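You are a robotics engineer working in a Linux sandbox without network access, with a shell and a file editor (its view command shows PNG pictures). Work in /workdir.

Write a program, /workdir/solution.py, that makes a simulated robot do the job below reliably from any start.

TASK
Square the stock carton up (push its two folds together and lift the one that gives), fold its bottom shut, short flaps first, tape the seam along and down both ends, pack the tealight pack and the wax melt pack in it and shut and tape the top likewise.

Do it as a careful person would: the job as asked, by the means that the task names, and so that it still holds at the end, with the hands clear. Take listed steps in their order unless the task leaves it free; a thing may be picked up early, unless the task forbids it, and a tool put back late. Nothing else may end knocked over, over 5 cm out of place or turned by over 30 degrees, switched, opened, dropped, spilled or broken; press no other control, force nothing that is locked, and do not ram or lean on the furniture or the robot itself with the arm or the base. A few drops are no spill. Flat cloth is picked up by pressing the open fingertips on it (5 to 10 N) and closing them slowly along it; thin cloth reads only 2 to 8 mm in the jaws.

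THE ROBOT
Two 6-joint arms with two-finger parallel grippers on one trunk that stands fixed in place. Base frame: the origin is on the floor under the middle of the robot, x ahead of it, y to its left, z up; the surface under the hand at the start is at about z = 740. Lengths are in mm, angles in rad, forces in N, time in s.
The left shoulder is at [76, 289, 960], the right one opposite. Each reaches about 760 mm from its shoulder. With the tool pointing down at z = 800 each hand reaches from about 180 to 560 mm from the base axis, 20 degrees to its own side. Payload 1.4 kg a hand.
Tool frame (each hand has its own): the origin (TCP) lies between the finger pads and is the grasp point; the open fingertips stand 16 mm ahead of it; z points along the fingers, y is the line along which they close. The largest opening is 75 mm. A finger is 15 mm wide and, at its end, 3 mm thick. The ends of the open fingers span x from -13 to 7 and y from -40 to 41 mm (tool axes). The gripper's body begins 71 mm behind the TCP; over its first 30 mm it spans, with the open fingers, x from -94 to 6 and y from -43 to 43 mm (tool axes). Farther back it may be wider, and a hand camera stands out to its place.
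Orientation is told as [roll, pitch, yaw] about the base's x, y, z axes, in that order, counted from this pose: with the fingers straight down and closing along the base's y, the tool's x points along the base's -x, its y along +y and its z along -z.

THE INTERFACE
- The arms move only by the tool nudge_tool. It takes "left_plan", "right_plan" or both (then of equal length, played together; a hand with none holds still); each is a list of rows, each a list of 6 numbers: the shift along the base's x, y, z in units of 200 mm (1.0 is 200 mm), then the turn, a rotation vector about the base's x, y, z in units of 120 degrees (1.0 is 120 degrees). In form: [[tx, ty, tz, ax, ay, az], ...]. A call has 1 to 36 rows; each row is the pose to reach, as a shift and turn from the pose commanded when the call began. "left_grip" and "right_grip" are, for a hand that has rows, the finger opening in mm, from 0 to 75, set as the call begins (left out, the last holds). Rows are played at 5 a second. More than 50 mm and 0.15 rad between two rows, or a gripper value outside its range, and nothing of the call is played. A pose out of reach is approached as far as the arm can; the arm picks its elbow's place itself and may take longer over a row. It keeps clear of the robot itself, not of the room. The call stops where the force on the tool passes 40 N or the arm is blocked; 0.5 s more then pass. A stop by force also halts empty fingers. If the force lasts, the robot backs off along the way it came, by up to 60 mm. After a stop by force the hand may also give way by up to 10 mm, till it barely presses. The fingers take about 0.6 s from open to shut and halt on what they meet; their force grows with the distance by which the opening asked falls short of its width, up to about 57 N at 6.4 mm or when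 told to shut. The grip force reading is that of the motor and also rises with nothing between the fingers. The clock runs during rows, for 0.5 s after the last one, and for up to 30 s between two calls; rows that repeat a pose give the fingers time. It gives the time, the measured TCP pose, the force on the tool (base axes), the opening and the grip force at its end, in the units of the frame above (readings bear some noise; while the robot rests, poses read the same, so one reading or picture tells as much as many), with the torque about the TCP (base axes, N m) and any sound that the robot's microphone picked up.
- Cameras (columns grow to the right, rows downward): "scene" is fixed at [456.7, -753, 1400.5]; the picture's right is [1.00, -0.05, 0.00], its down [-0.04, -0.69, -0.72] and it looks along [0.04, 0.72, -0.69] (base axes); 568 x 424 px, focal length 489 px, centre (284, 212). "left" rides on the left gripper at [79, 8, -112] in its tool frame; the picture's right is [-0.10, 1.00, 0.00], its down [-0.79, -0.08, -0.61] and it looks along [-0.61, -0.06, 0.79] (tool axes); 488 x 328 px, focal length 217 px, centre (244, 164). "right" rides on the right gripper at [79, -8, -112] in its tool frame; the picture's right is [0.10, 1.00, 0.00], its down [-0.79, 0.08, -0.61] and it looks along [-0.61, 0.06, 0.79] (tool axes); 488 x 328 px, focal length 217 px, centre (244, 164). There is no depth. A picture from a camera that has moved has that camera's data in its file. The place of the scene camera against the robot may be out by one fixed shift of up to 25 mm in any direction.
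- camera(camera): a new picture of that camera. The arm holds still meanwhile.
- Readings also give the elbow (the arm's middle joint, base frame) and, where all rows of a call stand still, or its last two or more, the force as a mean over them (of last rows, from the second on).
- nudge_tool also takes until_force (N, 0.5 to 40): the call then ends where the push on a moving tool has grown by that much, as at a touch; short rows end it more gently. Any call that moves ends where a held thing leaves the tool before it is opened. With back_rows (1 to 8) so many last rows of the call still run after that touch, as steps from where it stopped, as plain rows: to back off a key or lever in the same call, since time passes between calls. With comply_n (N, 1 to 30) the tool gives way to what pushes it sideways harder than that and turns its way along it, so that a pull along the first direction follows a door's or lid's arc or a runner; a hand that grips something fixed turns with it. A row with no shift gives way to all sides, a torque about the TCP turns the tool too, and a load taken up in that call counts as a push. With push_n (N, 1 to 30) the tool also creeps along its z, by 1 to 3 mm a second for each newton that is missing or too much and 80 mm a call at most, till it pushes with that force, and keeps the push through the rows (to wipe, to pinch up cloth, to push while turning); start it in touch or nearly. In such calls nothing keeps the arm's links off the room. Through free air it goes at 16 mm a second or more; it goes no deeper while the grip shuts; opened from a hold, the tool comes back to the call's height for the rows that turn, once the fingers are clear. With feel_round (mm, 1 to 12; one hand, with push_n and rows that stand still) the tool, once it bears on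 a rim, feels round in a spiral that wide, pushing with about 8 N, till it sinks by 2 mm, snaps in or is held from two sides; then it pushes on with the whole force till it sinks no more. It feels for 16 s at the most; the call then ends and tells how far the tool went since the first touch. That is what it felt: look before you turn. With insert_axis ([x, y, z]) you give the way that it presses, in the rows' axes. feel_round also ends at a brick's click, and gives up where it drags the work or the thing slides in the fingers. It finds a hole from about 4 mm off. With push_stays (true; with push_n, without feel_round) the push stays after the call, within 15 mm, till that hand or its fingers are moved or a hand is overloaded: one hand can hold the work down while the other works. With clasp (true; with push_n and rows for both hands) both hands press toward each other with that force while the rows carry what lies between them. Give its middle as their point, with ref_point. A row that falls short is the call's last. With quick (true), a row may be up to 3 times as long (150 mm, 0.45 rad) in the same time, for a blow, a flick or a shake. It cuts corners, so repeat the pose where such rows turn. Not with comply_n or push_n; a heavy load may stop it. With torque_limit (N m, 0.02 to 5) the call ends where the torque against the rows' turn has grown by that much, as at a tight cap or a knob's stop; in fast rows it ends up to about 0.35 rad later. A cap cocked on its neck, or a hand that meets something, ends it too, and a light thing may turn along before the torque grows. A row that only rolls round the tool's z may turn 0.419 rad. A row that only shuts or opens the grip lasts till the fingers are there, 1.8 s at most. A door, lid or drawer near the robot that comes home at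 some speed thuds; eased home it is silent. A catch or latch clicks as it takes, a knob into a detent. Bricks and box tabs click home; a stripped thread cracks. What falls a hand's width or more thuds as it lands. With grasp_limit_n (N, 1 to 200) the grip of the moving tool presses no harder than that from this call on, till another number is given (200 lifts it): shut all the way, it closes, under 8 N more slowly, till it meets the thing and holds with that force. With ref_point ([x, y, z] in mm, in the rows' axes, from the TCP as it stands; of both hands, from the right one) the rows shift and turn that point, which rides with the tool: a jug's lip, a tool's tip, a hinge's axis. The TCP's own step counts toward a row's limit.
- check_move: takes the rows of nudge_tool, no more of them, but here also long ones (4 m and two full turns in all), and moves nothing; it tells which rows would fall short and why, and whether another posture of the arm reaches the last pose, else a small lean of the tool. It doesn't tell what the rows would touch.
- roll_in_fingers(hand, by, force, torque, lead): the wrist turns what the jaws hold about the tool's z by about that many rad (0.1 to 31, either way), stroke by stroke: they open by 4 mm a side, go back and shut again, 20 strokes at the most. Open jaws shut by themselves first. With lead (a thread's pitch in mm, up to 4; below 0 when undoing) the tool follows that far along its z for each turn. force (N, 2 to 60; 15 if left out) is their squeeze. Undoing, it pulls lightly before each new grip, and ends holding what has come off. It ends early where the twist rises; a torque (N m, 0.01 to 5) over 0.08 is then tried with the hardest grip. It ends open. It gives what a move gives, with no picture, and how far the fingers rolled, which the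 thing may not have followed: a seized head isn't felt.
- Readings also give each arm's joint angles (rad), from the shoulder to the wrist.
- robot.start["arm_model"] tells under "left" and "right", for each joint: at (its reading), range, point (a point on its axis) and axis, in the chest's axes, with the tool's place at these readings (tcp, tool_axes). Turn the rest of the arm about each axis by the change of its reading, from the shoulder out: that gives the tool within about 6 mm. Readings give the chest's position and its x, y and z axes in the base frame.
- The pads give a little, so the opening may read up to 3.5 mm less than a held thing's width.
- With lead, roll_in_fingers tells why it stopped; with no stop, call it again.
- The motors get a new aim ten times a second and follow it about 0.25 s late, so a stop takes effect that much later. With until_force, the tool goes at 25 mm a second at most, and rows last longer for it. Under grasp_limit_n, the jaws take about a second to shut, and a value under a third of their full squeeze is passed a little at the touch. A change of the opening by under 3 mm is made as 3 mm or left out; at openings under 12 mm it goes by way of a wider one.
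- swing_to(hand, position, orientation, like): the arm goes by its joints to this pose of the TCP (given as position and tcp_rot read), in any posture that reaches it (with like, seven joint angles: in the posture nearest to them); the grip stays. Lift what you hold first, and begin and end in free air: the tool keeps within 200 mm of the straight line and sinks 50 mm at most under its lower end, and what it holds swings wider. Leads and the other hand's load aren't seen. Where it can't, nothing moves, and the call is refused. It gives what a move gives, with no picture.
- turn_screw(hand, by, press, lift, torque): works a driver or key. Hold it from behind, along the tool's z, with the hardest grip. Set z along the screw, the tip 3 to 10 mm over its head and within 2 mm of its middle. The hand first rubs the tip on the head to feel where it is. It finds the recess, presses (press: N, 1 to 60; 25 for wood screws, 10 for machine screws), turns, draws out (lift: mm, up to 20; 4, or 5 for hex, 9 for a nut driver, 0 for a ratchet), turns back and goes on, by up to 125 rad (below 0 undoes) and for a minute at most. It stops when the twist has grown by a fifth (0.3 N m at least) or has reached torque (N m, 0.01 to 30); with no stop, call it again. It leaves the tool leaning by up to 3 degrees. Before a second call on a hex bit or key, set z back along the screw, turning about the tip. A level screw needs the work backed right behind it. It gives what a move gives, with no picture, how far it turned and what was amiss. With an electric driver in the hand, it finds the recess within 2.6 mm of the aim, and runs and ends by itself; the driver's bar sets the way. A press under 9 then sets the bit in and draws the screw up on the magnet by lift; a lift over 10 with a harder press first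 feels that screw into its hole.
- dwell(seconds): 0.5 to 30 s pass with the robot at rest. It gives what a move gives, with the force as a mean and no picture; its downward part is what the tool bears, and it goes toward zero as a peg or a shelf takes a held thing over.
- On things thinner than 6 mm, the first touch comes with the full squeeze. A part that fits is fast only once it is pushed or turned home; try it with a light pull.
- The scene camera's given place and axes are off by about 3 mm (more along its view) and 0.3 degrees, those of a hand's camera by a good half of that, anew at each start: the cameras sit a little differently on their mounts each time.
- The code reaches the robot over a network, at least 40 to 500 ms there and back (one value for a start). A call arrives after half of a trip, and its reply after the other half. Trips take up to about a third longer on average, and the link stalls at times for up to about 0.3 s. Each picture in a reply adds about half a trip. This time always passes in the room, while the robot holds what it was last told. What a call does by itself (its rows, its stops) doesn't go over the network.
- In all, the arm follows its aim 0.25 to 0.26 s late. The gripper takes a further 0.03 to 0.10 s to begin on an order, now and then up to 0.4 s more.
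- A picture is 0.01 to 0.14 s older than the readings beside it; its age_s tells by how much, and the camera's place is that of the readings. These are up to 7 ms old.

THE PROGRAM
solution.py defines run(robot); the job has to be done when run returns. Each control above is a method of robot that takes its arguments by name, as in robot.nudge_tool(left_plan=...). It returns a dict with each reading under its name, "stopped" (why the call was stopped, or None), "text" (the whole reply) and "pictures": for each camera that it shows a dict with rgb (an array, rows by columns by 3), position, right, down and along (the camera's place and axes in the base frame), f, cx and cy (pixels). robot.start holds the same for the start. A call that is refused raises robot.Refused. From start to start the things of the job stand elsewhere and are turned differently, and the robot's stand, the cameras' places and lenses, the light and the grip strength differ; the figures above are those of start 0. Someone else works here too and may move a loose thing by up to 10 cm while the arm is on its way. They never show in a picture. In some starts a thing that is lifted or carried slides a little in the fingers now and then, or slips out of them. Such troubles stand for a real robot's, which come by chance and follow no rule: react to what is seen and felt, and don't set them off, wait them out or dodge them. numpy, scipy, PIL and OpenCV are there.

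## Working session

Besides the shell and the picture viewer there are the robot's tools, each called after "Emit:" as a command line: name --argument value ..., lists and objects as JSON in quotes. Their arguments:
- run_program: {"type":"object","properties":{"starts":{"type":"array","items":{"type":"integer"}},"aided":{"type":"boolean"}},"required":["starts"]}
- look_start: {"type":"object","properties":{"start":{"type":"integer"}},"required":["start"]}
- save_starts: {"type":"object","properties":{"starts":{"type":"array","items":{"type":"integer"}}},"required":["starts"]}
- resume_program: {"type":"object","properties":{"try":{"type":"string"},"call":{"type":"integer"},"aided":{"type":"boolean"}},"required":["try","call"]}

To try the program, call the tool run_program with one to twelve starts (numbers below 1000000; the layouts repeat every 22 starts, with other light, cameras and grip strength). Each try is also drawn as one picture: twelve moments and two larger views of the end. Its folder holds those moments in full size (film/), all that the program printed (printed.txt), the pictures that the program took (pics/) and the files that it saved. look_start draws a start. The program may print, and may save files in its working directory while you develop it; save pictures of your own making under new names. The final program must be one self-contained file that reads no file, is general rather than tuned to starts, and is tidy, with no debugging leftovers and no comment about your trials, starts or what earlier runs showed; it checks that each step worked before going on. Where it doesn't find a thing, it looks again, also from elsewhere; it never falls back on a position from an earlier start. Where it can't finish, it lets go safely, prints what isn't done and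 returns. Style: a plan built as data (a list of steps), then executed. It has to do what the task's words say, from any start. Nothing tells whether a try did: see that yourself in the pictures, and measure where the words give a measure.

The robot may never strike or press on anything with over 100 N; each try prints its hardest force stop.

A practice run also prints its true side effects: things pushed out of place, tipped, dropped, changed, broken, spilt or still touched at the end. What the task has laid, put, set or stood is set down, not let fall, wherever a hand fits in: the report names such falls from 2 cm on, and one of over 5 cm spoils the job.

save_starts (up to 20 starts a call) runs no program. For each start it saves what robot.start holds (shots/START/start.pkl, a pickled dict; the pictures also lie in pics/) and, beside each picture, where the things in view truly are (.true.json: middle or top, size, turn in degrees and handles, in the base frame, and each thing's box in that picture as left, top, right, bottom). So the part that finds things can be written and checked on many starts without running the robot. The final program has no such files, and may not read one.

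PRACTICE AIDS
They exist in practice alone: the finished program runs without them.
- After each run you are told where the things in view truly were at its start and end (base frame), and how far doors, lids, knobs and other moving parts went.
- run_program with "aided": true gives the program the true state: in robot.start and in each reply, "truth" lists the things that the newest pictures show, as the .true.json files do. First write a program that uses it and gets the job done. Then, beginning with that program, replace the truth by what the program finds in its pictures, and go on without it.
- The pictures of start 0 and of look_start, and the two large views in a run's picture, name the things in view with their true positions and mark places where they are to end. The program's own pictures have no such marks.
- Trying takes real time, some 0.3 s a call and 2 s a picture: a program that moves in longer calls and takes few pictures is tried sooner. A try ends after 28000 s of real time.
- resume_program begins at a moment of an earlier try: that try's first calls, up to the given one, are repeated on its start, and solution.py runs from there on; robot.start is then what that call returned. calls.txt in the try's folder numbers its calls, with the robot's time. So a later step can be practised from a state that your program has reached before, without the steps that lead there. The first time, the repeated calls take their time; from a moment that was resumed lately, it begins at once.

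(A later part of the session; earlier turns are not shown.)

```bash
cd /workdir && cat src/f_job.py
```

```text
# ---------------------------------------------------------------- the job

# Camera offsets from what is watched (x, y, z, roll), given for the left hand.
LOOKOUTS = [(-170, 230, 290, 0), (-230, 170, 240, 20), (-40, 280, 270, -10)]
SURVEY = [{LEFT: ((520, 130), (-220, 150, 340, 0)), RIGHT: ((480, -330), (-200, 170, 340, 0))},
          {LEFT: ((480, -120), (-70, 330, 290, -20)), RIGHT: ((500, -520), (-190, -40, 330, 30))},
          {LEFT: ((540, 60), (-260, 130, 260, 50)), RIGHT: ((480, -180), (-70, 330, 290, -20))},
          {LEFT: ((480, -60), (-190, 230, 330, -30)), RIGHT: ((480, -250), (-230, 200, 250, 50))}]
FLAT_PLACE, FOLDING_PLACE, PACKING_PLACE = vec(520, -120, TABLE), (460, -60), (450, 85)
BOTTOM_PLACE, TOP_PLACE = (475, -75, 56), (476, -32, 58)   # x, y and yaw at which both arms reach along the seam
PACK_GRIP, CLASP, HOLD_DOWN = 28.0, 9.0, 22.0
TOP_PRESS, WALL_PRESS, MOST_WALL_PRESS = 10.0, 7.5, 10.0
LONG_FOLD = [(12, 4.5), (24, 7.5), (40, 8), (58, 9), (75, 9.5), (90, 10)]   # angle, force
CLEAR_HEIGHT = TABLE + 215
FOLDED = 36.0   # long flaps that have sprung back no farther than this reach under the open fingertips


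class Job:
    """What is known of the things on the table, and how they are found and carried."""

    def __init__(self, robot):
        self.arms = Arms(robot)
        self.packs = {"tealight": Pack("tealight pack", YELLOW, (125, 46, 40)),
                      "wax melt": Pack("wax melt pack", TEAL, (95, 54, 36))}
        self.carton = self.gun = self.gun_home = self.edge = self.set_down = None
        self.slip, self.effort = np.zeros(3), 1.0

    def attempt(self, action, *arguments):
        """Gives what went wrong, or None."""
        try:
            action(*arguments)
        except (Trouble, self.arms.robot.Refused) as trouble:
            return str(trouble)
        return None

    def watch(self, target, offset, hands=HANDS, **options):
        self.arms.travel({hand: lookout(hand, target, offset) for hand in hands}, **options)
        self.arms.regain(*hands)
        return self.arms.look(*hands)

    def survey(self):
        """Finds everything on the table, and from the same pictures how the arms and cameras are off."""
        self.arms.travel({hand: within_reach(hand, raised(self.arms.aim[hand], 30)) for hand in HANDS})
        self.arms.regain(*HANDS)
        self.arms.calibration, views = {hand: np.zeros(9) for hand in HANDS}, []
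        for spots in SURVEY:
            self.arms.travel({hand: lookout(hand, vec(*spot, TABLE), offset) for hand, (spot, offset) in spots.items()},
                             grip=75, hold=1)
            views += self.arms.look(*HANDS)

        def recalibrate(corrections):
            for hand, correction in zip(HANDS, corrections.reshape(2, 9)):
                self.arms.calibration[hand] = correction
            for view in views:
                view.place(self.arms.calibration[view.hand])

        flat, firm = Carton([0, 0, 0, FLAT, *OPEN], False, OPEN), [1] * 5
        values, agreement = locate(views, flat.model, [None, *flat.values[1:]], vec(30, 30, 15, *firm), calibrate=True)
        require(agreement > GOOD_FIT, "the flat carton is not to be seen")
        recalibrate(values[8:])
        flat = Carton(values[:8], False, OPEN)
        flat = max(flat, flat.changed(yaw=wrap(flat.yaw + 180)), key=lambda carton: slot_darkness(views, carton))
        tealight, wax = self.packs.values()
        require(tealight.find(views) and wax.find(views), "a pack is not to be seen")
        self.gun = None
        require(self.find_gun(views), "the tape gun is not to be seen")

        def everything(v):
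            return flat.model(v[:8]) + tealight.model(v[8:11]) + wax.model(v[11:14]) + gun_model(v[14:17])

        recalibrate(np.zeros(18))
        guess, spread = np.r_[flat.values, tealight.values, wax.values, self.gun], vec(9, 9, 3, *firm, *[9, 9, 3] * 3)
        values = fit(views, everything, guess, spread, calibrate=True)[0]
        recalibrate(values[17:])
        self.carton, self.edge = Carton(values[:8], False, OPEN), find_table_edge(views)
        tealight.values, wax.values, self.gun = values[8:17].reshape(3, 3)
        self.gun_home = None

    def see_carton(self, *expected, lookouts=LOOKOUTS):
        """Looks from both sides, and from elsewhere if need be, for the carton in one of these states."""
        expected, views = expected or (self.carton,), []
        for offset in lookouts:
            views += self.watch(expected[0].centre, offset)
            for state in expected:
                carton, agreement = find_carton(views, state)
                if agreement > GOOD_FIT:
                    self.carton = carton
                    return views
        raise Trouble("the carton is not to be seen as it should be")

    def confirm_carton(self, *hands):
        """A last look, just before the hands touch it, that the carton is still where it was."""
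        carton, spread = self.carton, vec(5, 5, 3, 2, *[5 if self.carton.standing else 1] * 4)
        values, agreement = fit(self.arms.look(*hands or HANDS), carton.model, carton.values, spread, reaches=(12, 8, 4, 4))
        require(agreement > 0.42 and displacement(values, carton.values) < 25, "the carton has been moved")

    # ------------------------------------------------------------ the packs

    def see_pack(self, pack):
        """Looks for a pack where it was, then from elsewhere and into the carton."""
        views = []
        for offset in [(-170, 60, 300, 0)] + LOOKOUTS:
            views += self.watch(pack.centre, offset, [LEFT])
            if pack.find(views):
                return
        if self.carton.standing:
            self.arms.travel({LEFT: over_carton(self.carton)})
            if pack.find(self.arms.look(LEFT)):
                return
        raise Trouble(f"the {pack.name} is not to be seen")

    def pull_nearer(self, pack):
        """Draws a pack that is out of reach in by its near end; one that lies crosswise is raked in on a curve."""
        arms, out = self.arms, unit(level(pack.centre - BASE[LEFT]))
        slant = wrap(pack.values[2] - heading(out), 180)
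        axis, toward = rot(Z, slant) @ out, rot(Z, slant - np.clip(slant, -12, 12)) @ out
        end = level(pack.centre) - pack.size[0] / 2 * axis + (TABLE + 27) * Z
        pose, goal = reaching(end + 16 * axis, toward), reaching(end - 85 * out, out)
        if pose and goal:
            arms.travel({LEFT: within_reach(LEFT, moved(pose, 70 * Z - 60 * toward))}, grip=75)
            arms.go({LEFT: [moved(pose, -45 * toward), pose]}, step=15, hold=1)
            arms.grip([LEFT], 0, PACK_GRIP, hold=5)
            arms.go({LEFT: goal}, step=15, may_slip=True)
            arms.grip([LEFT], 75)
            arms.go({LEFT: moved(goal, 70 * Z - 40 * out)})
            pack.values = vec(*(end + (pack.size[0] / 2 - 101) * out)[:2], heading(out))
        else:
            turn = -1 if -70 < slant < 0 else 1
            axis = axis * turn * np.copysign(1, slant)
            corner = level(pack.centre) - pack.size[0] / 2 * axis + pack.size[1] / 2 * turn * np.cross(axis, Z)
            path = [raking(corner + 15 * out - 25 * turn * np.cross(Z, out) + (TABLE + 17) * Z, turn)]
            require(path[0], f"the {pack.name} is out of reach")
            path.append(moved(path[0], 25 * turn * np.cross(Z, out)))
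            for _ in range(7):
                p, R = path[-1]
                path.append(raking(p + 16 * R[:, 2] + 24 * R[:, 0], turn) or path[-1])
            arms.travel({LEFT: moved(path[0], 70 * Z - 20 * out)}, grip=0)
            arms.go({LEFT: path[0]}, step=20, hold=1)
            arms.go({LEFT: path[1:] + [moved(path[-1], 60 * Z - 15 * path[-1][1][:, 0])]}, step=12)
            pack.values = pack.values + level(path[-1][0] - path[1][0])
        self.see_pack(pack)

    def take_pack(self, pack, height, shift=0.0):
        """Grasps a pack with the TCP at this height and lifts it; gives the grasp as (point, axis, lean)."""
        arms = self.arms
        for _ in range(6):
            grasp = pack_grasp(pack, height, shift)
            if grasp is None:
                self.pull_nearer(pack)
                continue
            pose, before = holding_pack(*grasp), pack.centre
            arms.travel({LEFT: [within_reach(LEFT, raised(pose, 150)), raised(pose, 70)]}, grip=75, hold=1)
            if not pack.find(arms.look(LEFT)):
                self.see_pack(pack)
            elif norm(pack.centre - before) < 15 and pack_grasp(pack, height, shift):
                break
        else:
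            raise Trouble(f"the {pack.name} can't be reached")
        point, axis, lean = pack_grasp(pack, height, shift)
        pose = holding_pack(point, axis, lean)
        arms.go({LEFT: [raised(pose, 45), pose]}, step=20, hold=1)
        arms.settle(LEFT, pose)
        arms.grip([LEFT], 0, PACK_GRIP, hold=5)
        self.set_down = lambda: self.lower_pack(point, axis, lean)
        if abs(arms.opening(LEFT) - pack.size[2]) < 3:
            pack.tip_over()
        require(abs(arms.opening(LEFT) - pack.size[1]) < 7, f"the {pack.name} is not in the fingers")
        arms.go({LEFT: pushing(LEFT, raised(pose, 45), 2 * Z)}, step=15)
        return point, axis, lean

    def lower_pack(self, point, axis, lean):
        pose = holding_pack(point, axis, lean)
        self.arms.travel({LEFT: pushing(LEFT, raised(pose, 45), 2 * Z)})
        self.arms.regain(LEFT)
        self.arms.go({LEFT: raised(pose, -1)}, step=12, hold=1)
        self.arms.grip([LEFT], 75)
        self.set_down = None
        self.arms.go({LEFT: raised(pose, 70)})

    def set_aside(self, pack):
        """Lays a pack at the left, clear of the carton's way and within easy reach."""
        slots = [vec(max(self.edge + 85, 400), y, TABLE) for y in (420, 330)]
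        if min(norm(level(pack.centre - slot)) for slot in slots) < 25 and abs(pack.axis @ X) > 0.95:
            return
        other = next(other for other in self.packs.values() if other is not pack)
        slot = max(slots, key=lambda slot: min(55, *(other.distance(slot + a * X) for a in (-60, 0, 60))))
        point, axis, lean = self.take_pack(pack, TABLE + 27)
        self.lower_pack(slot - (point - pack.centre) @ axis * X + 27 * Z, -X, lean)
        pack.values = vec(*slot[:2], 0)
        if not pack.find(self.arms.look(LEFT)):
            self.see_pack(pack)
        require(norm(level(pack.centre - slot)) < 25, f"the {pack.name} is not where it was laid")

    def set_packs_aside(self):
        for pack in sorted(self.packs.values(), key=lambda pack: norm(level(pack.centre - BASE[LEFT]))):
            self.set_aside(pack)

    # ------------------------------------------------------------ the tape gun

    def find_gun(self, views):
        values, agreement = locate(views, gun_model, [None] * 3 if self.gun is None else self.gun, vec(30, 30, 15), 360, 15)
        found = agreement > 0.55 and gun_shows_blue(views, values)
        if found:
            self.gun = values
        return found

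    def see_gun(self):
        views = []
        for offset in [(-170, -30, 300, 0)] + LOOKOUTS:
            views += self.watch(gun_lying(self.gun)[0], offset, [RIGHT])
            if self.find_gun(views):
                return
        raise Trouble("the tape gun is not to be seen")

    def take_gun(self, lean):
        arms = self.arms
        for _ in range(4):
            before = self.gun
            arms.travel({RIGHT: within_reach(RIGHT, raised(holding_gun(gun_lying(before), lean), 100))}, grip=60, hold=1)
            if not self.find_gun(arms.look(RIGHT)):
                self.see_gun()
            elif norm(self.gun[:2] - before[:2]) < 15:
                break
        else:
            raise Trouble("the tape gun doesn't stay put")
        place, gun = self.gun, gun_lying(self.gun)
        pose = holding_gun(gun, lean)
        require(room(RIGHT, pose) > 0, "the tape gun can't be taken where it lies")
        arms.go({RIGHT: [raised(pose, 50), pose]}, step=20, hold=1)
        arms.settle(RIGHT, pose)
        arms.grip([RIGHT], 0)
        self.set_down = lambda: self.lay_gun(place, lean)
        require(abs(arms.opening(RIGHT) - HANDLE_WIDTH) < 5, "the tape gun is not in the fingers")
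        arms.go({RIGHT: bearing_gun(raised(gun, 35 if lean else 90), lean)}, step=15)

    def see_slip(self, lean):
        """Sees how far the gun has slid and sagged in the fingers."""
        views = self.arms.look(RIGHT)
        held = gun_in_hand(views[0].pose, lean)
        fits = [fit(views, lambda slip: gun_parts(slipped(held, slip)), vec(0, 0, sag), vec(6, 4, 10)) for sag in (0, 14, 28)]
        slip, agreement = max(fits, key=lambda result: result[1])
        self.slip = slip * (agreement > 0.5)

    def lay_gun(self, place, lean):
        self.arms.travel({RIGHT: bearing_gun(raised(gun_lying(place), 50 if lean else 110), lean)}, step=30)
        self.arms.regain(RIGHT)
        self.see_slip(lean)
        gun = slipped(gun_lying(place), -self.slip * (abs(self.slip[2]) > 6))
        self.arms.go({RIGHT: [bearing_gun(raised(gun, 12), lean), raised(holding_gun(gun, lean), -2)]}, step=12, hold=1)
        self.arms.grip([RIGHT], 60)
        self.gun, self.set_down = np.array(place), None
        self.arms.go({RIGHT: within_reach(RIGHT, raised(holding_gun(gun, lean), 100))})
        if not self.find_gun(self.arms.look(RIGHT)):
            self.see_gun()

    def shift_gun(self, place):
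        if displacement(self.gun, place) > 25:
            ends = gun_lying(self.gun), gun_lying(place)
            lean = next((a for a in (20, 30) if room(RIGHT, *(raised(holding_gun(g, a), 40) for g in ends)) > 0.15), 40)
            self.take_gun(lean)
            if self.gun_home is None:
                self.gun_home = self.gun
            self.lay_gun(place, lean)
            require(displacement(self.gun, place) < 35, "the tape gun is not where it was laid")

    def ready_gun(self):
        """Turns the gun so that the hand can take it the way round that taping needs."""
        self.shift_gun(vec(max(420, self.edge + 80), -500, 50))

    def return_gun(self):
        if self.gun_home is not None:
            self.shift_gun(self.gun_home)
```

```bash
cd /workdir; sed -n 232,262p runs/084_start221/out.txt | cut -c1-230; echo; sed -n 258,285p runs/084_start230/out.txt | cut -c1-230; grep -n "def put_in" -A62 src/g_carton.py
```

```text
  . bend_short_flaps:1319 c255 t491 |L(453,200,907) e(-2,-2,-2) F(-3,0,1) w44.6/0 |R(442,-21,909) e(-1,1,-0) F(3,4,2) w44.6/0 
  . bend_short_flaps:1320 c256 t493 |L(453,200,907) e(-2,-2,-2) F(-2,-0,0) w2.7/57 |R(442,-22,909) e(-1,-0,-1) F(-3,-1,1) w2.7/57 
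  . bend_short_flaps:1322 c257 t496 |L(455,220,904) e(-1,-2,-1) F(-5,0,-4) w2.7/57 |R(441,-40,906) e(-1,3,-0) F(-1,-1,0) w2.7/57 
  . bend_short_flaps:1323 c258 t498 |L(456,221,905) e(-0,-2,-1) F(1,-1,0) w39.7/0 |R(442,-41,905) e(-0,2,-0) F(-5,-2,-1) w39.7/0 
  . bend_short_flaps:1324 c259 t499 |L(457,225,949) e(1,0,0) F(0,0,-4) w39.7/0 |R(443,-46,948) e(0,0,-1) F(-3,-3,-2) w39.7/0 
  . see_carton:967 c260 t502 |L(348,229,1007) e(1,0,-1) F(3,0,1) w39.7/0 |R(347,-48,1007) e(1,1,0) F(-3,-4,-5) w39.7/0 
 carton #71 see_ q0.91 (446,91,794) yaw -5 skew -2 (-10,-12,3,0) TRUE (442,86,793) yaw -6 up (0,-0,100) a 88 top -12/-12/0/1 bot 94/95/90/90
== 12 pack the tealight pack call 262 t502 real 591 cpu 21
  . put_in:1437 c263 t505 |R(331,-298,1011) e(1,2,1) F(3,3,4) w39.7/0 box(442,86)-6 a88 -12/-12/0/1 
  . see_pack:987 c264 t507 |L(314,449,958) e(-2,-0,-1) F(-1,-1,1) w39.7/0 
 tealight pack #72 q0.95 (397,421,-1) TRUE (398,414,760) 179.0 tilt 0
  . take_pack:1036 c266 t510 |L(407,421,845) e(1,0,-0) F(-0,2,1) w74.5/0 
 tealight pack #73 q1.00 (400,418,-0) TRUE (398,414,760) 179.0 tilt 0
  . take_pack:1045 c268 t513 |L(411,420,796) e(1,1,21) F(-0,-1,12) w74.5/0 
PRINT Could not pack the tealight pack: something is in the fingers' way
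  . back_off:1625 c269 t514 |R(331,-299,1011) e(0,-0,0) F(3,1,2) w54.5/0 
  . back_off:1625 c270 t515 |L(410,419,798) e(-0,-0,2) F(-2,-0,-2) w74.5/0 
  . back_off:1627 c271 t517 |L(411,419,915) e(0,0,-1) F(-4,-1,-2) w74.5/0 
  . see_carton:967 c272 t520 |L(345,231,1008) e(2,1,0) F(4,-0,3) w74.5/0 |R(344,-48,1008) e(0,-0,1) F(-6,-6,-5) w54.5/0 
 carton #75 see_ q0.93 (446,91,794) yaw -5 skew -3 (-11,-12,3,0) TRUE (442,86,793) yaw -6 up (0,-0,100) a 88 top -12/-12/0/1 bot 94/95/90/90
== 12 pack the tealight pack call 274 t520 real 604 cpu 22
  . put_in:1437 c275 t523 |R(330,-299,1011) e(0,1,1) F(3,1,4) w54.5/0 box(442,86)-6 a88 -12/-12/0/1 
  . see_pack:987 c276 t525 |L(317,448,958) e(1,1,-0) F(-0,-2,2) w74.5/0 
 tealight pack #76 q0.97 (461,446,0) TRUE (463,438,760) 180.0 tilt 0
  . take_pack:1036 c278 t529 |L(461,447,837) e(0,1,0) F(-0,1,2) w74.5/0 
 tealight pack #77 q1.00 (464,442,0) TRUE (463,438,760) 180.0 tilt 0
  . take_pack:1045 c280 t531 |L(464,443,766) e(0,1,-1) F(-0,0,2) w74.5/0 
  . take_pack:1047 c281 t534 |L(462,442,763) e(-2,-0,-4) F(-4,-1,1) w44.8/24 
  . take_pack:1052 c282 t535 |L(464,444,813) e(-1,1,-5) F(-4,-2,-4) w44.8/24 
  . lower_pack:1057 c283 t537 |L(400,421,813) e(-1,1,-3) F(8,3,-2) w44.8/25 
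  . lower_pack:1059 c284 t539 |L(400,420,764) e(-0,-0,-2) F(0,1,0) w44.8/24 

  . put_in:1474 c280 t513 |L(488,101,787) e(-3,3,3) F(1,-0,5) w44.5/25 box(452,81)-6 a88 -12/-12/0/1 
  . put_in:1479 c281 t515 |L(488,100,788) e(-3,3,4) F(0,-0,0) w56.5/0 box(452,81)-6 a88 -12/-12/0/1 
  . put_in:1483 c282 t518 |L(455,104,957) e(1,-1,-0) F(3,-3,1) w56.5/0 box(452,81)-6 a88 -12/-12/0/1 
 tealight pack #77 q0.98 (489,107,85) TRUE (487,104,767) 84.0 tilt 0
  . see_carton:967 c284 t520 |L(349,224,1008) e(-1,0,1) F(5,-2,4) w56.5/0 |R(347,-54,1009) e(-3,-1,2) F(-4,-4,-5) w39.7/0 
 carton #79 see_ q0.89 (452,87,794) yaw -5 skew -3 (-12,-13,7,2) TRUE (452,81,793) yaw -6 up (-0,-0,100) a 88 top -12/-12/0/1 bot 90/90/90/90
== 13 pack the wax melt pack call 286 t520 real 608 cpu 22
  . put_in:1437 c287 t523 |R(331,-299,1010) e(1,1,-0) F(4,-0,3) w39.7/0 box(452,81)-6 a88 -12/-12/0/1 
  . see_pack:987 c288 t526 |L(311,360,957) e(1,-0,0) F(3,0,2) w56.5/0 
 wax melt pack #80 q1.00 (390,331,0) TRUE (391,326,758) 180.0 tilt 0
  . take_pack:1036 c290 t529 |L(389,331,840) e(-1,0,-1) F(1,1,0) w75.0/0 
 wax melt pack #81 q1.00 (393,329,0) TRUE (391,326,758) 180.0 tilt 0
  . take_pack:1045 c292 t531 |L(393,329,791) e(-0,-0,20) F(-3,1,14) w74.9/0 
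PRINT Could not pack the wax melt pack: something is in the fingers' way
  . back_off:1625 c293 t532 |L(390,328,793) e(-2,-0,2) F(-3,1,-1) w75.0/0 
  . back_off:1627 c294 t534 |L(394,329,912) e(2,0,1) F(-0,0,-2) w75.0/0 
  . back_off:1625 c295 t535 |R(330,-302,1009) e(0,-2,-0) F(1,0,0) w54.6/0 
  . see_carton:967 c296 t538 |L(348,225,1007) e(-1,-1,-0) F(-0,0,0) w75.0/0 |R(347,-52,1008) e(-2,-0,0) F(-6,-4,-5) w54.6/0 
 carton #83 see_ q0.90 (452,85,794) yaw -6 skew -3 (-12,-13,7,2) TRUE (452,81,793) yaw -6 up (-0,-0,100) a 88 top -12/-12/0/1 bot 90/90/90/90
== 13 pack the wax melt pack call 298 t538 real 620 cpu 22
  . put_in:1437 c299 t541 |R(331,-300,1009) e(1,-0,-1) F(5,1,4) w54.6/0 box(452,81)-6 a88 -12/-12/0/1 
  . see_pack:987 c300 t543 |L(308,358,959) e(-1,0,2) F(1,0,2) w75.0/0 
 wax melt pack #84 q0.95 (352,287,1) TRUE (352,282,758) 180.0 tilt 0
  . clasp:1262 c302 t546 |L(462,259,928) e(2,1,2) F(-1,1,1) w0.0/42 |R(429,-88,928) e(1,-1,1) F(1,0,2) w0.0/40 
 conf #86 q0.93 (-1,-0,-0,-1,0,1,0,-4) TRUE (452,81,793) yaw -6 up (-0,-0,100) a 88 top -12/-12/0/1 bot 90/90/90/90
  . clasp:1264 c305 t548 |L(459,213,817) e(1,-0,0) F(2,3,2) w0.0/42 |R(434,-42,819) e(0,0,1) F(-4,-2,1) w0.0/40 
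  . clasp:1265 c306 t550 |L(455,206,817) e(14,33,-10) F(1,11,0) w0.0/42 |R(435,-32,823) e(-2,-35,-22) F(-6,-11,3) w0.0/40 
  . turn_to:1280 c307 t554 |L(446,49,819) e(6,39,-22) F(-5,11,1) w0.0/42 |R(444,-191,821) e(10,-27,-8) F(0,-7,1) w0.0/40 
278:    def put_in(self, name, aside):
279-        """Sets a pack on the carton's floor, this far beyond its middle and toward the left, clear of the right flap."""
280-        arms, pack = self.arms, self.packs[name]
281-        arms.travel({RIGHT: resting(RIGHT)})
282-        self.see_pack(pack)
283-        if self.carton.beside(pack.centre) < 0:
284-            return
285-        if (pack.centre - self.carton.centre) @ self.carton.along < 190 + 65 * abs(pack.axis @ self.carton.along):
286-            self.turn_to(PACKING_PLACE[0], -70, 0)
287-        self.set_aside(pack)
288-        self.turn_to(*PACKING_PLACE, 0, leeway=2)
289-        grip_height, off_middle = pack.size[2] - 5, (pack.size[0] - 95) / 3
290-        point, axis, lean = self.take_pack(pack, TABLE + grip_height, -off_middle)
291-        require(lean < 15, f"the {pack.name} is not held upright")
292-        carton, floor, lower_pack = self.carton, TABLE + 2 * CARD_THICK, self.set_down
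293-        lifted = within_reach(LEFT, raised(holding_pack(point, axis, lean), 210))
294-
295-        def carrying(height, aside=0.0, along=16.0, extra=0.0, weight=2.0):
296-            p = level(carton.centre) + aside * carton.away + along * carton.along + (floor + grip_height + height) * Z
297-            pose = swung(holding_pack(p, carton.along, lean - 3 + extra), p, rot(carton.along, -aside / 4 - 2.5))
298-            return pushing(LEFT, within_reach(LEFT, pose), weight * Z)
299-
300-        def check_hold():
301-            seat = vec(off_middle, pack.size[2] / 2 - 5, lean)
302-            require(pack.sits_at(*arms.look(LEFT), seat), f"the {pack.name} has slid in the fingers")
303-
304-        def carry_back():
305-            arms.go({LEFT: carrying(205, along=10, extra=8)}, step=20)
306-            arms.travel({LEFT: lifted}, step=30)
307-            self.set_down = lower_pack
308-            lower_pack()
309-
310-        arms.go({LEFT: lifted})
311-        check_hold()
312-        self.set_down = carry_back
313-        arms.travel({LEFT: [carrying(205, along=170, extra=6), carrying(205, along=10, extra=8)]}, step=30)
314-        check_hold()
315-        self.confirm_carton(LEFT)
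316-        arms.go({LEFT: [carrying(145, along=-off_middle, extra=5), carrying(95, along=0)]}, step=15)
317-        for aside in aside * vec(1, 1.2, 1.4):
318-            arms.go({LEFT: [carrying(66, aside, along=8), carrying(52, aside), carrying(2, aside, weight=0)]}, step=10, hold=1)
319-            if arms.pose(LEFT)[0][2] < floor + grip_height + 20:
320-                break
321-        else:
322-            raise Trouble(f"the {pack.name} doesn't go down to the carton's floor")
323-        arms.grip([LEFT], pack.size[1] + 10)
324-        self.set_down = None
325-        place = carton.centre + aside * carton.away + (16 + off_middle) * carton.along
326-        pack.values, pack.floor = vec(*place[:2], heading(carton.along)), floor
327-        arms.go({LEFT: [carrying(50, aside, weight=0), carrying(60, along=5, weight=0), carrying(120, along=5, weight=0),
328-                        carrying(175, along=20, extra=14, weight=0)]}, step=20)
329-        require(pack.find(arms.look(LEFT)), f"the {pack.name} is not in the carton")
330-        self.see_carton()
```

```bash
cd /workdir && cat src/a_geo.py; sed -n 110,181p src/b_see.py; cat src/d_arms.py
```

```text
"""Squares up a flat carton, shuts and tapes its bottom, packs it, and shuts and tapes its top.

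Lengths are in mm, forces in N and angles in degrees, joint angles apart. A pose is (position, axes).
"""
import itertools
import re

import cv2
import numpy as np
from scipy.spatial.transform import Rotation

X, Y, Z = np.eye(3)
LEFT, RIGHT = HANDS = ("left", "right")
SIDE = {LEFT: 1, RIGHT: -1}
TABLE = 740.0


# ---------------------------------------------------------------- geometry

def vec(*values):
    return np.array(values, float)


def norm(v):
    return float(np.linalg.norm(v))


def unit(v):
    return v / norm(v)


def level(v):
    return v * vec(1, 1, 0)


def sin(a):
    return np.sin(np.radians(a))


def cos(a):
    return np.cos(np.radians(a))


def wrap(a, period=360):
    return (a + period / 2) % period - period / 2


def heading(v):
    return np.degrees(np.arctan2(v[1], v[0]))


def displacement(a, b):
    """How far apart two places (x, y, yaw) are, with 2 mm counted for each degree."""
    return norm(a[:2] - b[:2]) + 2 * abs(wrap(a[2] - b[2]))


def spin(w):
    """Rotation matrix of a rotation vector in rad."""
    return cv2.Rodrigues(np.asarray(w, float))[0]


def rotvec(R):
    return Rotation.from_matrix(R).as_rotvec()


def rot(axis, angle):
    return spin(unit(axis) * np.radians(angle))


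def tool(z, x):
    """Tool axes with the fingers along z and the camera's side toward x."""
    z = unit(z)
    x = unit(x - z * (z @ x))
    return np.column_stack([x, np.cross(z, x), z])


def tip_at(point, R, across=0.0):
    """Pose that puts a fingertip, so far off the tool's axis, at a point."""
    return point - R @ vec(0, across, 16), R


def moved(pose, shift):
    return pose[0] + shift, pose[1]


def swung(pose, pivot, R):
    return pivot + R @ (pose[0] - pivot), R @ pose[1]


def between(a, b, t):
    return a[0] + (b[0] - a[0]) * t, spin(rotvec(b[1] @ a[1].T) * t) @ a[1]


# ---------------------------------------------------------------- the arms

DOWN = np.diag([-1.0, 1.0, -1.0])
BASE = {LEFT: vec(60, 300, 960), RIGHT: vec(60, -300, 960)}
LIMITS = np.array([[-2.583, 3.019], [-1.536, 2.059], [0.035, 3.054],
                   [-1.536, 1.536], [0.035, 3.107], [-2.059, 2.059]])
SHOULDER, UPPER_ARM, FOREARM, ELBOW_BEND, WRIST = 20.0, 264.0, 252.2, 0.2403, 73.9
WRIST_TO_TCP = vec(44.2, 0, 166.4)
STIFFNESS = vec(80, 80, 80, 10, 10, 10)  # N m per rad


def chain(hand, q):
    """Tool pose at these joint angles, and a point and the axis of each joint."""
    g = -SIDE[hand]
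    A = spin(Z * g * q[0])
    shoulder = BASE[hand] + A @ X * SHOULDER
    elbow = shoulder + A @ spin(Y * q[1]) @ Z * UPPER_ARM
    pitch = elbow + A @ spin(Y * (q[1] + q[2] - ELBOW_BEND)) @ Z * FOREARM
    B = A @ spin(Y * (q[1] + q[2] + q[3]))
    wrist = pitch + B @ Z * WRIST
    R = B @ spin(X * g * (q[4] - np.pi / 2)) @ spin(Z * g * q[5])
    points = np.array([BASE[hand], shoulder, elbow, pitch, wrist, wrist])
    axes = np.array([g * Z, A[:, 1], A[:, 1], A[:, 1], g * B[:, 0], g * R[:, 2]])
    return (wrist + R @ WRIST_TO_TCP, R), points, axes


def forward(hand, q):
    return chain(hand, q)[0]


def inverse(hand, pose):
    """Joint angles for a pose, and the room left to the limits (below 0: out of reach)."""
    g = -SIDE[hand]
    wrist = pose[0] - pose[1] @ WRIST_TO_TCP - BASE[hand]
    azimuth = np.arctan2(wrist[1], wrist[0])
    R = spin(-Z * azimuth) @ pose[1]
    yaw = np.arcsin(np.clip(-R[1, 2], -1, 1))
    pitch = (np.arctan2(R[0, 2], R[2, 2]) + 1) % (2 * np.pi) - 1
    rest = (spin(Y * pitch) @ spin(X * yaw)).T @ R
    r = np.hypot(wrist[0], wrist[1]) - SHOULDER - WRIST * np.sin(pitch)
    z = wrist[2] - WRIST * np.cos(pitch)
    span = np.hypot(r, z)
    bend = np.arccos(np.clip((span ** 2 - UPPER_ARM ** 2 - FOREARM ** 2) / (2 * UPPER_ARM * FOREARM), -1, 1))
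    lift = np.arctan2(r, z) - np.arctan2(FOREARM * np.sin(bend), UPPER_ARM + FOREARM * np.cos(bend))
    q = vec(g * azimuth, lift, bend + ELBOW_BEND, pitch - lift - bend - ELBOW_BEND,
            np.pi / 2 + g * yaw, g * np.arctan2(rest[1, 0], rest[0, 0]))
    return q, min((q - LIMITS[:, 0]).min(), (LIMITS[:, 1] - q).min(), (UPPER_ARM + FOREARM - span) / 100)


def room(hand, *poses):
    return min(inverse(hand, pose)[1] for pose in poses)


def first_in_reach(hand, poses, margin=0.06):
    return next((pose for pose in poses if room(hand, pose) > margin), None)


def joint_torques(hand, q, force, at=None):
    """Torques in N m that a force at a point (the TCP if none is given) puts on the joints."""
    pose, points, axes = chain(hand, q)
    return np.cross(axes, (pose[0] if at is None else at) - points) @ force / 1000


def weight_levers(hand, q):
    """How far, in m, the hand's middle stands out from each joint's axis."""
    p, R = forward(hand, q)
    return joint_torques(hand, q, Z, p - 90 * R[:, 2])


def pushing(hand, pose, force, at=None, weight=0.0, weight_at=None):
    """The aim at which the soft joints, held at pose, give this force and bear this weight."""
    q = inverse(hand, pose)[0]
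    torques = joint_torques(hand, q, force, at) + joint_torques(hand, q, weight * Z, weight_at)
    return forward(hand, q + torques / STIFFNESS)


def within_reach(hand, pose, margin=0.08):
    """The pose, leant away from the arm's base about the fingertips as far as the reach needs."""
    tip = pose[0] + 16 * pose[1][:, 2]
    axis = np.cross(tip - BASE[hand], Z)
    return first_in_reach(hand, (swung(pose, tip, rot(axis, angle)) for angle in range(0, 42, 2)), margin) or pose


def leaning(hand, along, inward, outward):
    """Tool axes: fingers down and closing along a line, tipped toward the other hand and away from the robot."""
    away = np.cross(along, Z)
    return rot(away, -SIDE[hand] * inward) @ tool(away * sin(outward) - Z * cos(outward), -away)


def watching(hand, target, offset, roll=0.0):
    """Pose whose camera, at target + offset, has the target in the clear part of its picture."""
    R = rot(np.cross(offset, Z), 24) @ tool(-offset, level(offset))
    R = rot(offset, roll) @ R
    return within_reach(hand, (target + offset - R @ vec(79, 0, -112), R))
        shows = outer & (across(self.classes, points, vec(-3, 3)) > DARK).all(1)
        classes = across(self.classes, points, np.arange(-reach - 4, reach + 5))
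        inside, outside, n = np.isin(classes, own), np.isin(classes, ground), 2 * reach + 1
        score = sum(inside[:, k:k + n] * 1.0 + outside[:, 8 - k:8 - k + n] for k in range(4))
        best = np.argmax(score - 1.5 * abs(np.arange(n) - reach) / reach, 1)
        found = outer & (score[np.arange(len(best)), best] >= 6)
        rough = points + normals * (best - reach)[:, None]
        profile = across(self.rgb, rough, np.arange(-3, 4), cv2.INTER_LINEAR)
        contrast = profile[:, :1] - profile[:, -1:]
        mix = ((profile - profile[:, -1:]) * contrast).sum(2) / ((contrast ** 2).sum(2) + 1)
        edges = rough + normals * (np.clip(mix, 0, 1).sum(1, keepdims=True) - 3.5)
        return pairs[found], share[found], normals[found], edges[found], (shows | found).sum()


def fit(views, model, guess, spread, calibrate=False, reaches=(24, 16, 10, 6, 4, 4)):
    """Fits model(values) -> [(own colours, ground colours, convex parts)] to the outlines in the views.

    Gives the values, followed by corrections to the arms' calibration if asked for,
    and the share of the outline that agrees with the pictures.
    """
    n = len(guess)
    spread = np.r_[spread, CALIBRATION_SPREAD if calibrate else []]
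    m = len(spread)
    spread = np.r_[spread, np.tile(np.repeat([0.5, 1.5], 3), len(views))]
    prior = np.r_[guess, np.zeros(len(spread) - n)]

    def error(x, k):
        return x[m + 6 * k:m + 6 * k + 6] + (views[k].levers @ x[n:m] if calibrate else 0)

    def misfit(x):
        corners = [np.vstack(group[2]) for group in model(x[:n])]
        out = []
        for k, index, (pairs, share, normals, edges, _) in matches:
            ends = views[k].project(corners[index], error(x, k))[pairs]
            out.append(((ends[:, 0] * (1 - share) + ends[:, 1] * share - edges) * normals).sum(1))
        return np.concatenate(out)

    x = prior
    for reach in reaches:
        matches = [(k, index, view.match_edges(*group, error(x, k), reach))
                   for k, view in enumerate(views) for index, group in enumerate(model(x[:n]))]
        r = misfit(x)
        slopes = np.column_stack([(misfit(x + 0.01 * change) - r) / 0.01 for change in np.diag(spread)])
        step, scale = np.zeros(len(x)), reach / 4
        for _ in range(6):
            weighted = slopes.T / (1 + ((r + slopes @ step) / scale) ** 2) / (2 * scale) ** 2
            step = -np.linalg.solve(weighted @ slopes + np.eye(len(x)), weighted @ r + (x - prior) / spread)
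        x = x + step * spread
    return x[:m], (abs(misfit(x)) < 2).sum() / max(sum(match[2][-1] for match in matches), 15)


def search(views, model, rest, period, pitch):
    """The few likeliest values [x, y, yaw, *rest] of a model, anywhere on the table."""
    places = np.array([(x, y, 0) for x in np.arange(220, 860, pitch) for y in np.arange(-780, 560, pitch)], float)
    images = [[view.evidence(*group[:2]) for view in views] for group in model(np.r_[0, 0, 0, rest])]
    best = []
    for yaw in np.arange(-period / 2, period / 2, 15):
        score = np.zeros(len(places))
        for (_, _, parts), evidence in zip(model(np.r_[0, 0, yaw, rest]), images):
            points = np.vstack([0.75 * part + 0.25 * part.mean(0) for part in parts])
            points = places[:, None] + points[::1 + 2 * (len(points) > 40)]
            score += sum(view.sample(image, view.project(points)).mean(1) for view, image in zip(views, evidence))
        best.append((score.max(), np.r_[places[score.argmax(), :2], yaw, rest]))
    return [values for _, values in sorted(best, key=lambda entry: -entry[0])[:4]]


def locate(views, model, guess, spread, period=180, pitch=20, calibrate=False):
    """Fits a model near the guess (x is None: no guess), or wherever it fits best; gives values and agreement."""
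    fits = [] if guess[0] is None else [fit(views, model, guess, spread, calibrate)]
    if not fits or fits[0][1] < 0.8:
        fits += [fit(views, model, start, spread, calibrate) for start in search(views, model, guess[3:], period, pitch)]
    return max(fits, key=lambda result: result[1] + 0.12 * (result is fits[0]))


# ---------------------------------------------------------------- moving

FRICTION = vec(4.7, 1.0, 7.9, 6.4, 8.1, 6.8)   # mrad by which each joint trails its aim,
LOAD_FRICTION = vec(0, 30, 12.6, 46, 7, 0)     # and more for each m of lever
SAG = vec(0, -1.3, 12.4, -13.5, 0, 0)
MOST_ROWS, LONGEST_ROW, WIDEST_ROW = 36, 48.0, 0.14


class Trouble(Exception):
    """Something is not as the step needs it."""


def require(condition, complaint):
    if not condition:
        raise Trouble(complaint)


def each(make, *args, **options):
    return {hand: make(hand, *args, **options) for hand in HANDS}


def gap_between(a, b, step, turn):
    """How many rows of this length (mm) and turn (rad) lie between two poses."""
    return max(norm(a[0] - b[0]) / step, norm(rotvec(a[1] @ b[1].T)) / turn)


def filled(keys, step, turn):
    """Rows through these keys, each a pose for every hand that moves; the first key is left out."""
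    rows = []
    for a, b in zip(keys, keys[1:]):
        n = max(1, int(np.ceil(max(gap_between(a[hand], b[hand], step, turn) for hand in a))))
        rows += [{hand: between(a[hand], b[hand], k / n) for hand in a} for k in range(1, n + 1)]
    return rows


class Arms:
    """Moves the hands to true poses, making up for the joints' offsets and friction."""

    def __init__(self, robot):
        self.robot, self.reply, self.heard = robot, robot.start, ""
        self.calibration = {hand: np.zeros(9) for hand in HANDS}
        self.slack = {hand: np.zeros(6) for hand in HANDS}
        self.sent, self.aim = each(self.reading), each(self.reading)
        self.adrift, self.asked = set(HANDS), dict.fromkeys(HANDS, 75.0)

    def reading(self, hand):
        turn = Rotation.from_euler("xyz", self.reply[f"{hand}_tcp_rot"])
        return vec(*self.reply[f"{hand}_position"]), turn.as_matrix() @ DOWN

    def pose(self, hand):
        return forward(hand, inverse(hand, self.reading(hand))[0] + np.radians(self.calibration[hand][:6]))

    def tip(self, hand):
        p, R = self.pose(hand)
        return p + 16 * R[:, 2]

    def opening(self, hand):
        return self.reply[f"{hand}_grip_width"]

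    def squeeze(self, hand):
        return self.reply[f"{hand}_grip_force"]

    def holds(self, hand):
        return self.asked[hand] == 0 and self.opening(hand) > 1 and self.squeeze(hand) > 5

    def order(self, hand, pose):
        """What to ask of the arm so that it comes from its last aim to this one."""
        q = inverse(hand, pose)[0]
        self.slack[hand] = np.clip(self.slack[hand] + (q - inverse(hand, self.aim[hand])[0]) / 0.012, -1, 1)
        self.aim[hand] = pose
        levers = weight_levers(hand, q)
        q += (self.slack[hand] * (FRICTION + LOAD_FRICTION * abs(levers)) + SAG * levers) / 1000
        q = np.clip(q - np.radians(self.calibration[hand][:6]), LIMITS[:, 0] + 0.01, LIMITS[:, 1] - 0.01)
        q[2] = max(q[2], ELBOW_BEND + 0.1)
        return forward(hand, q)

    def go(self, paths, step=30, turn=0.10, grip=None, hold=0, may_slip=False, **options):
        """Moves hands straight through a pose or a list of poses each, in step with each other.

        It is trouble if they are stopped or, unless it may slip, lose what they hold.
        """
        paths = {hand: path if isinstance(path, list) else [path] for hand, path in paths.items()}
        keys = [{hand: path[min(k, len(path) - 1)] for hand, path in paths.items()}
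                for k in range(max(map(len, paths.values())))]
        rows = filled([{hand: self.aim[hand] for hand in paths}] + keys, step, turn) + keys[-1:] * hold
        orders = [{hand: self.order(hand, pose) for hand, pose in row.items()} for row in rows]
        if grip is not None:
            self.asked.update(grip if isinstance(grip, dict) else dict.fromkeys(paths, grip))
            options.update({f"{hand}_grip": float(self.asked[hand]) for hand in paths})
        holding = [hand for hand in HANDS if self.holds(hand) and grip is None and not may_slip]
        while orders:
            orders = filled([{hand: self.sent[hand] for hand in paths}] + orders, LONGEST_ROW, WIDEST_ROW)
            stop = self.play(orders[:MOST_ROWS], options)
            require(not stop or "left the tool" in stop and not any(hand + " hand" in stop for hand in holding), stop)
            stopped_in = re.search(r"row (\d+)", stop or "")
            orders = orders[int(stopped_in[1]) - 1 if stopped_in else MOST_ROWS:]
        self.aim.update(rows[-1])

    def play(self, orders, options):
        """One call of the robot; gives why it stopped, if it did."""
        plans = {f"{hand}_plan": [[*map(float, (row[hand][0] - p) / 200),
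                                   *map(float, np.degrees(rotvec(row[hand][1] @ R.T)) / 120)] for row in orders]
                 for hand, (p, R) in self.sent.items() if hand in orders[0]}
        self.reply = self.robot.nudge_tool(**plans, **options)
        self.heard += " ".join(line for line in self.reply["text"].splitlines() if line.startswith("heard"))
        self.sent.update(orders[-1])
        short = [hand for hand in HANDS if f"{hand} hand out of reach" in self.reply["text"]]
        stop = self.reply["stopped"] or ("a pose was out of reach" if short else None)
        if stop:
            for hand in HANDS if self.reply["stopped"] else short:
                self.sent[hand], self.aim[hand] = self.reading(hand), self.pose(hand)
            self.adrift.update(HANDS)
        return stop

    def travel(self, paths, **options):
        """Like go, but on the curves that the joints make from pose to pose."""
        def curve(hand, path):
            qs = [inverse(hand, pose)[0] for pose in [self.aim[hand]] + (path if isinstance(path, list) else [path])]
            return [forward(hand, a + (b - a) * k / pieces) for a, b in zip(qs, qs[1:]) for k in range(1, pieces + 1)]

        pieces = 5
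        self.go({hand: curve(hand, path) for hand, path in paths.items()}, **{"step": 40, "turn": 0.12, **options})

    def grip(self, hands, opening, force=200, hold=3):
        self.go({hand: self.aim[hand] for hand in hands}, grip=opening, hold=hold, grasp_limit_n=force)

    def wait(self, seconds):
        self.reply = self.robot.dwell(seconds=seconds)

    def settle(self, hand, pose):
        """Takes out what is left between a hand in free air and a pose."""
        for _ in range(2):
            p, R = self.pose(hand)
            require(norm(pose[0] - p) < 14, "something is in the fingers' way")
            if norm(pose[0] - p) > 2.5:
                self.go({hand: (self.aim[hand][0] + pose[0] - p, pose[1] @ R.T @ self.aim[hand][1])}, hold=1)

    def regain(self, *hands):
        """After a stop, the pose from which rows count is only roughly known; in free air this fixes it anew."""
        for hand in sorted(self.adrift.intersection(hands)):
            p, R = self.sent[hand]
            self.reply = self.robot.swing_to(hand=hand, position=p.tolist(), like=self.reply[f"{hand}_joint angles"],
                                             orientation=Rotation.from_matrix(R @ DOWN).as_euler("xyz").tolist())
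        self.adrift.difference_update(hands)

    def look(self, *hands):
        return [View(hand, self.robot.camera(camera=hand)["pictures"][hand], self.reading(hand), self.opening(hand),
                     self.calibration[hand]) for hand in hands]
```

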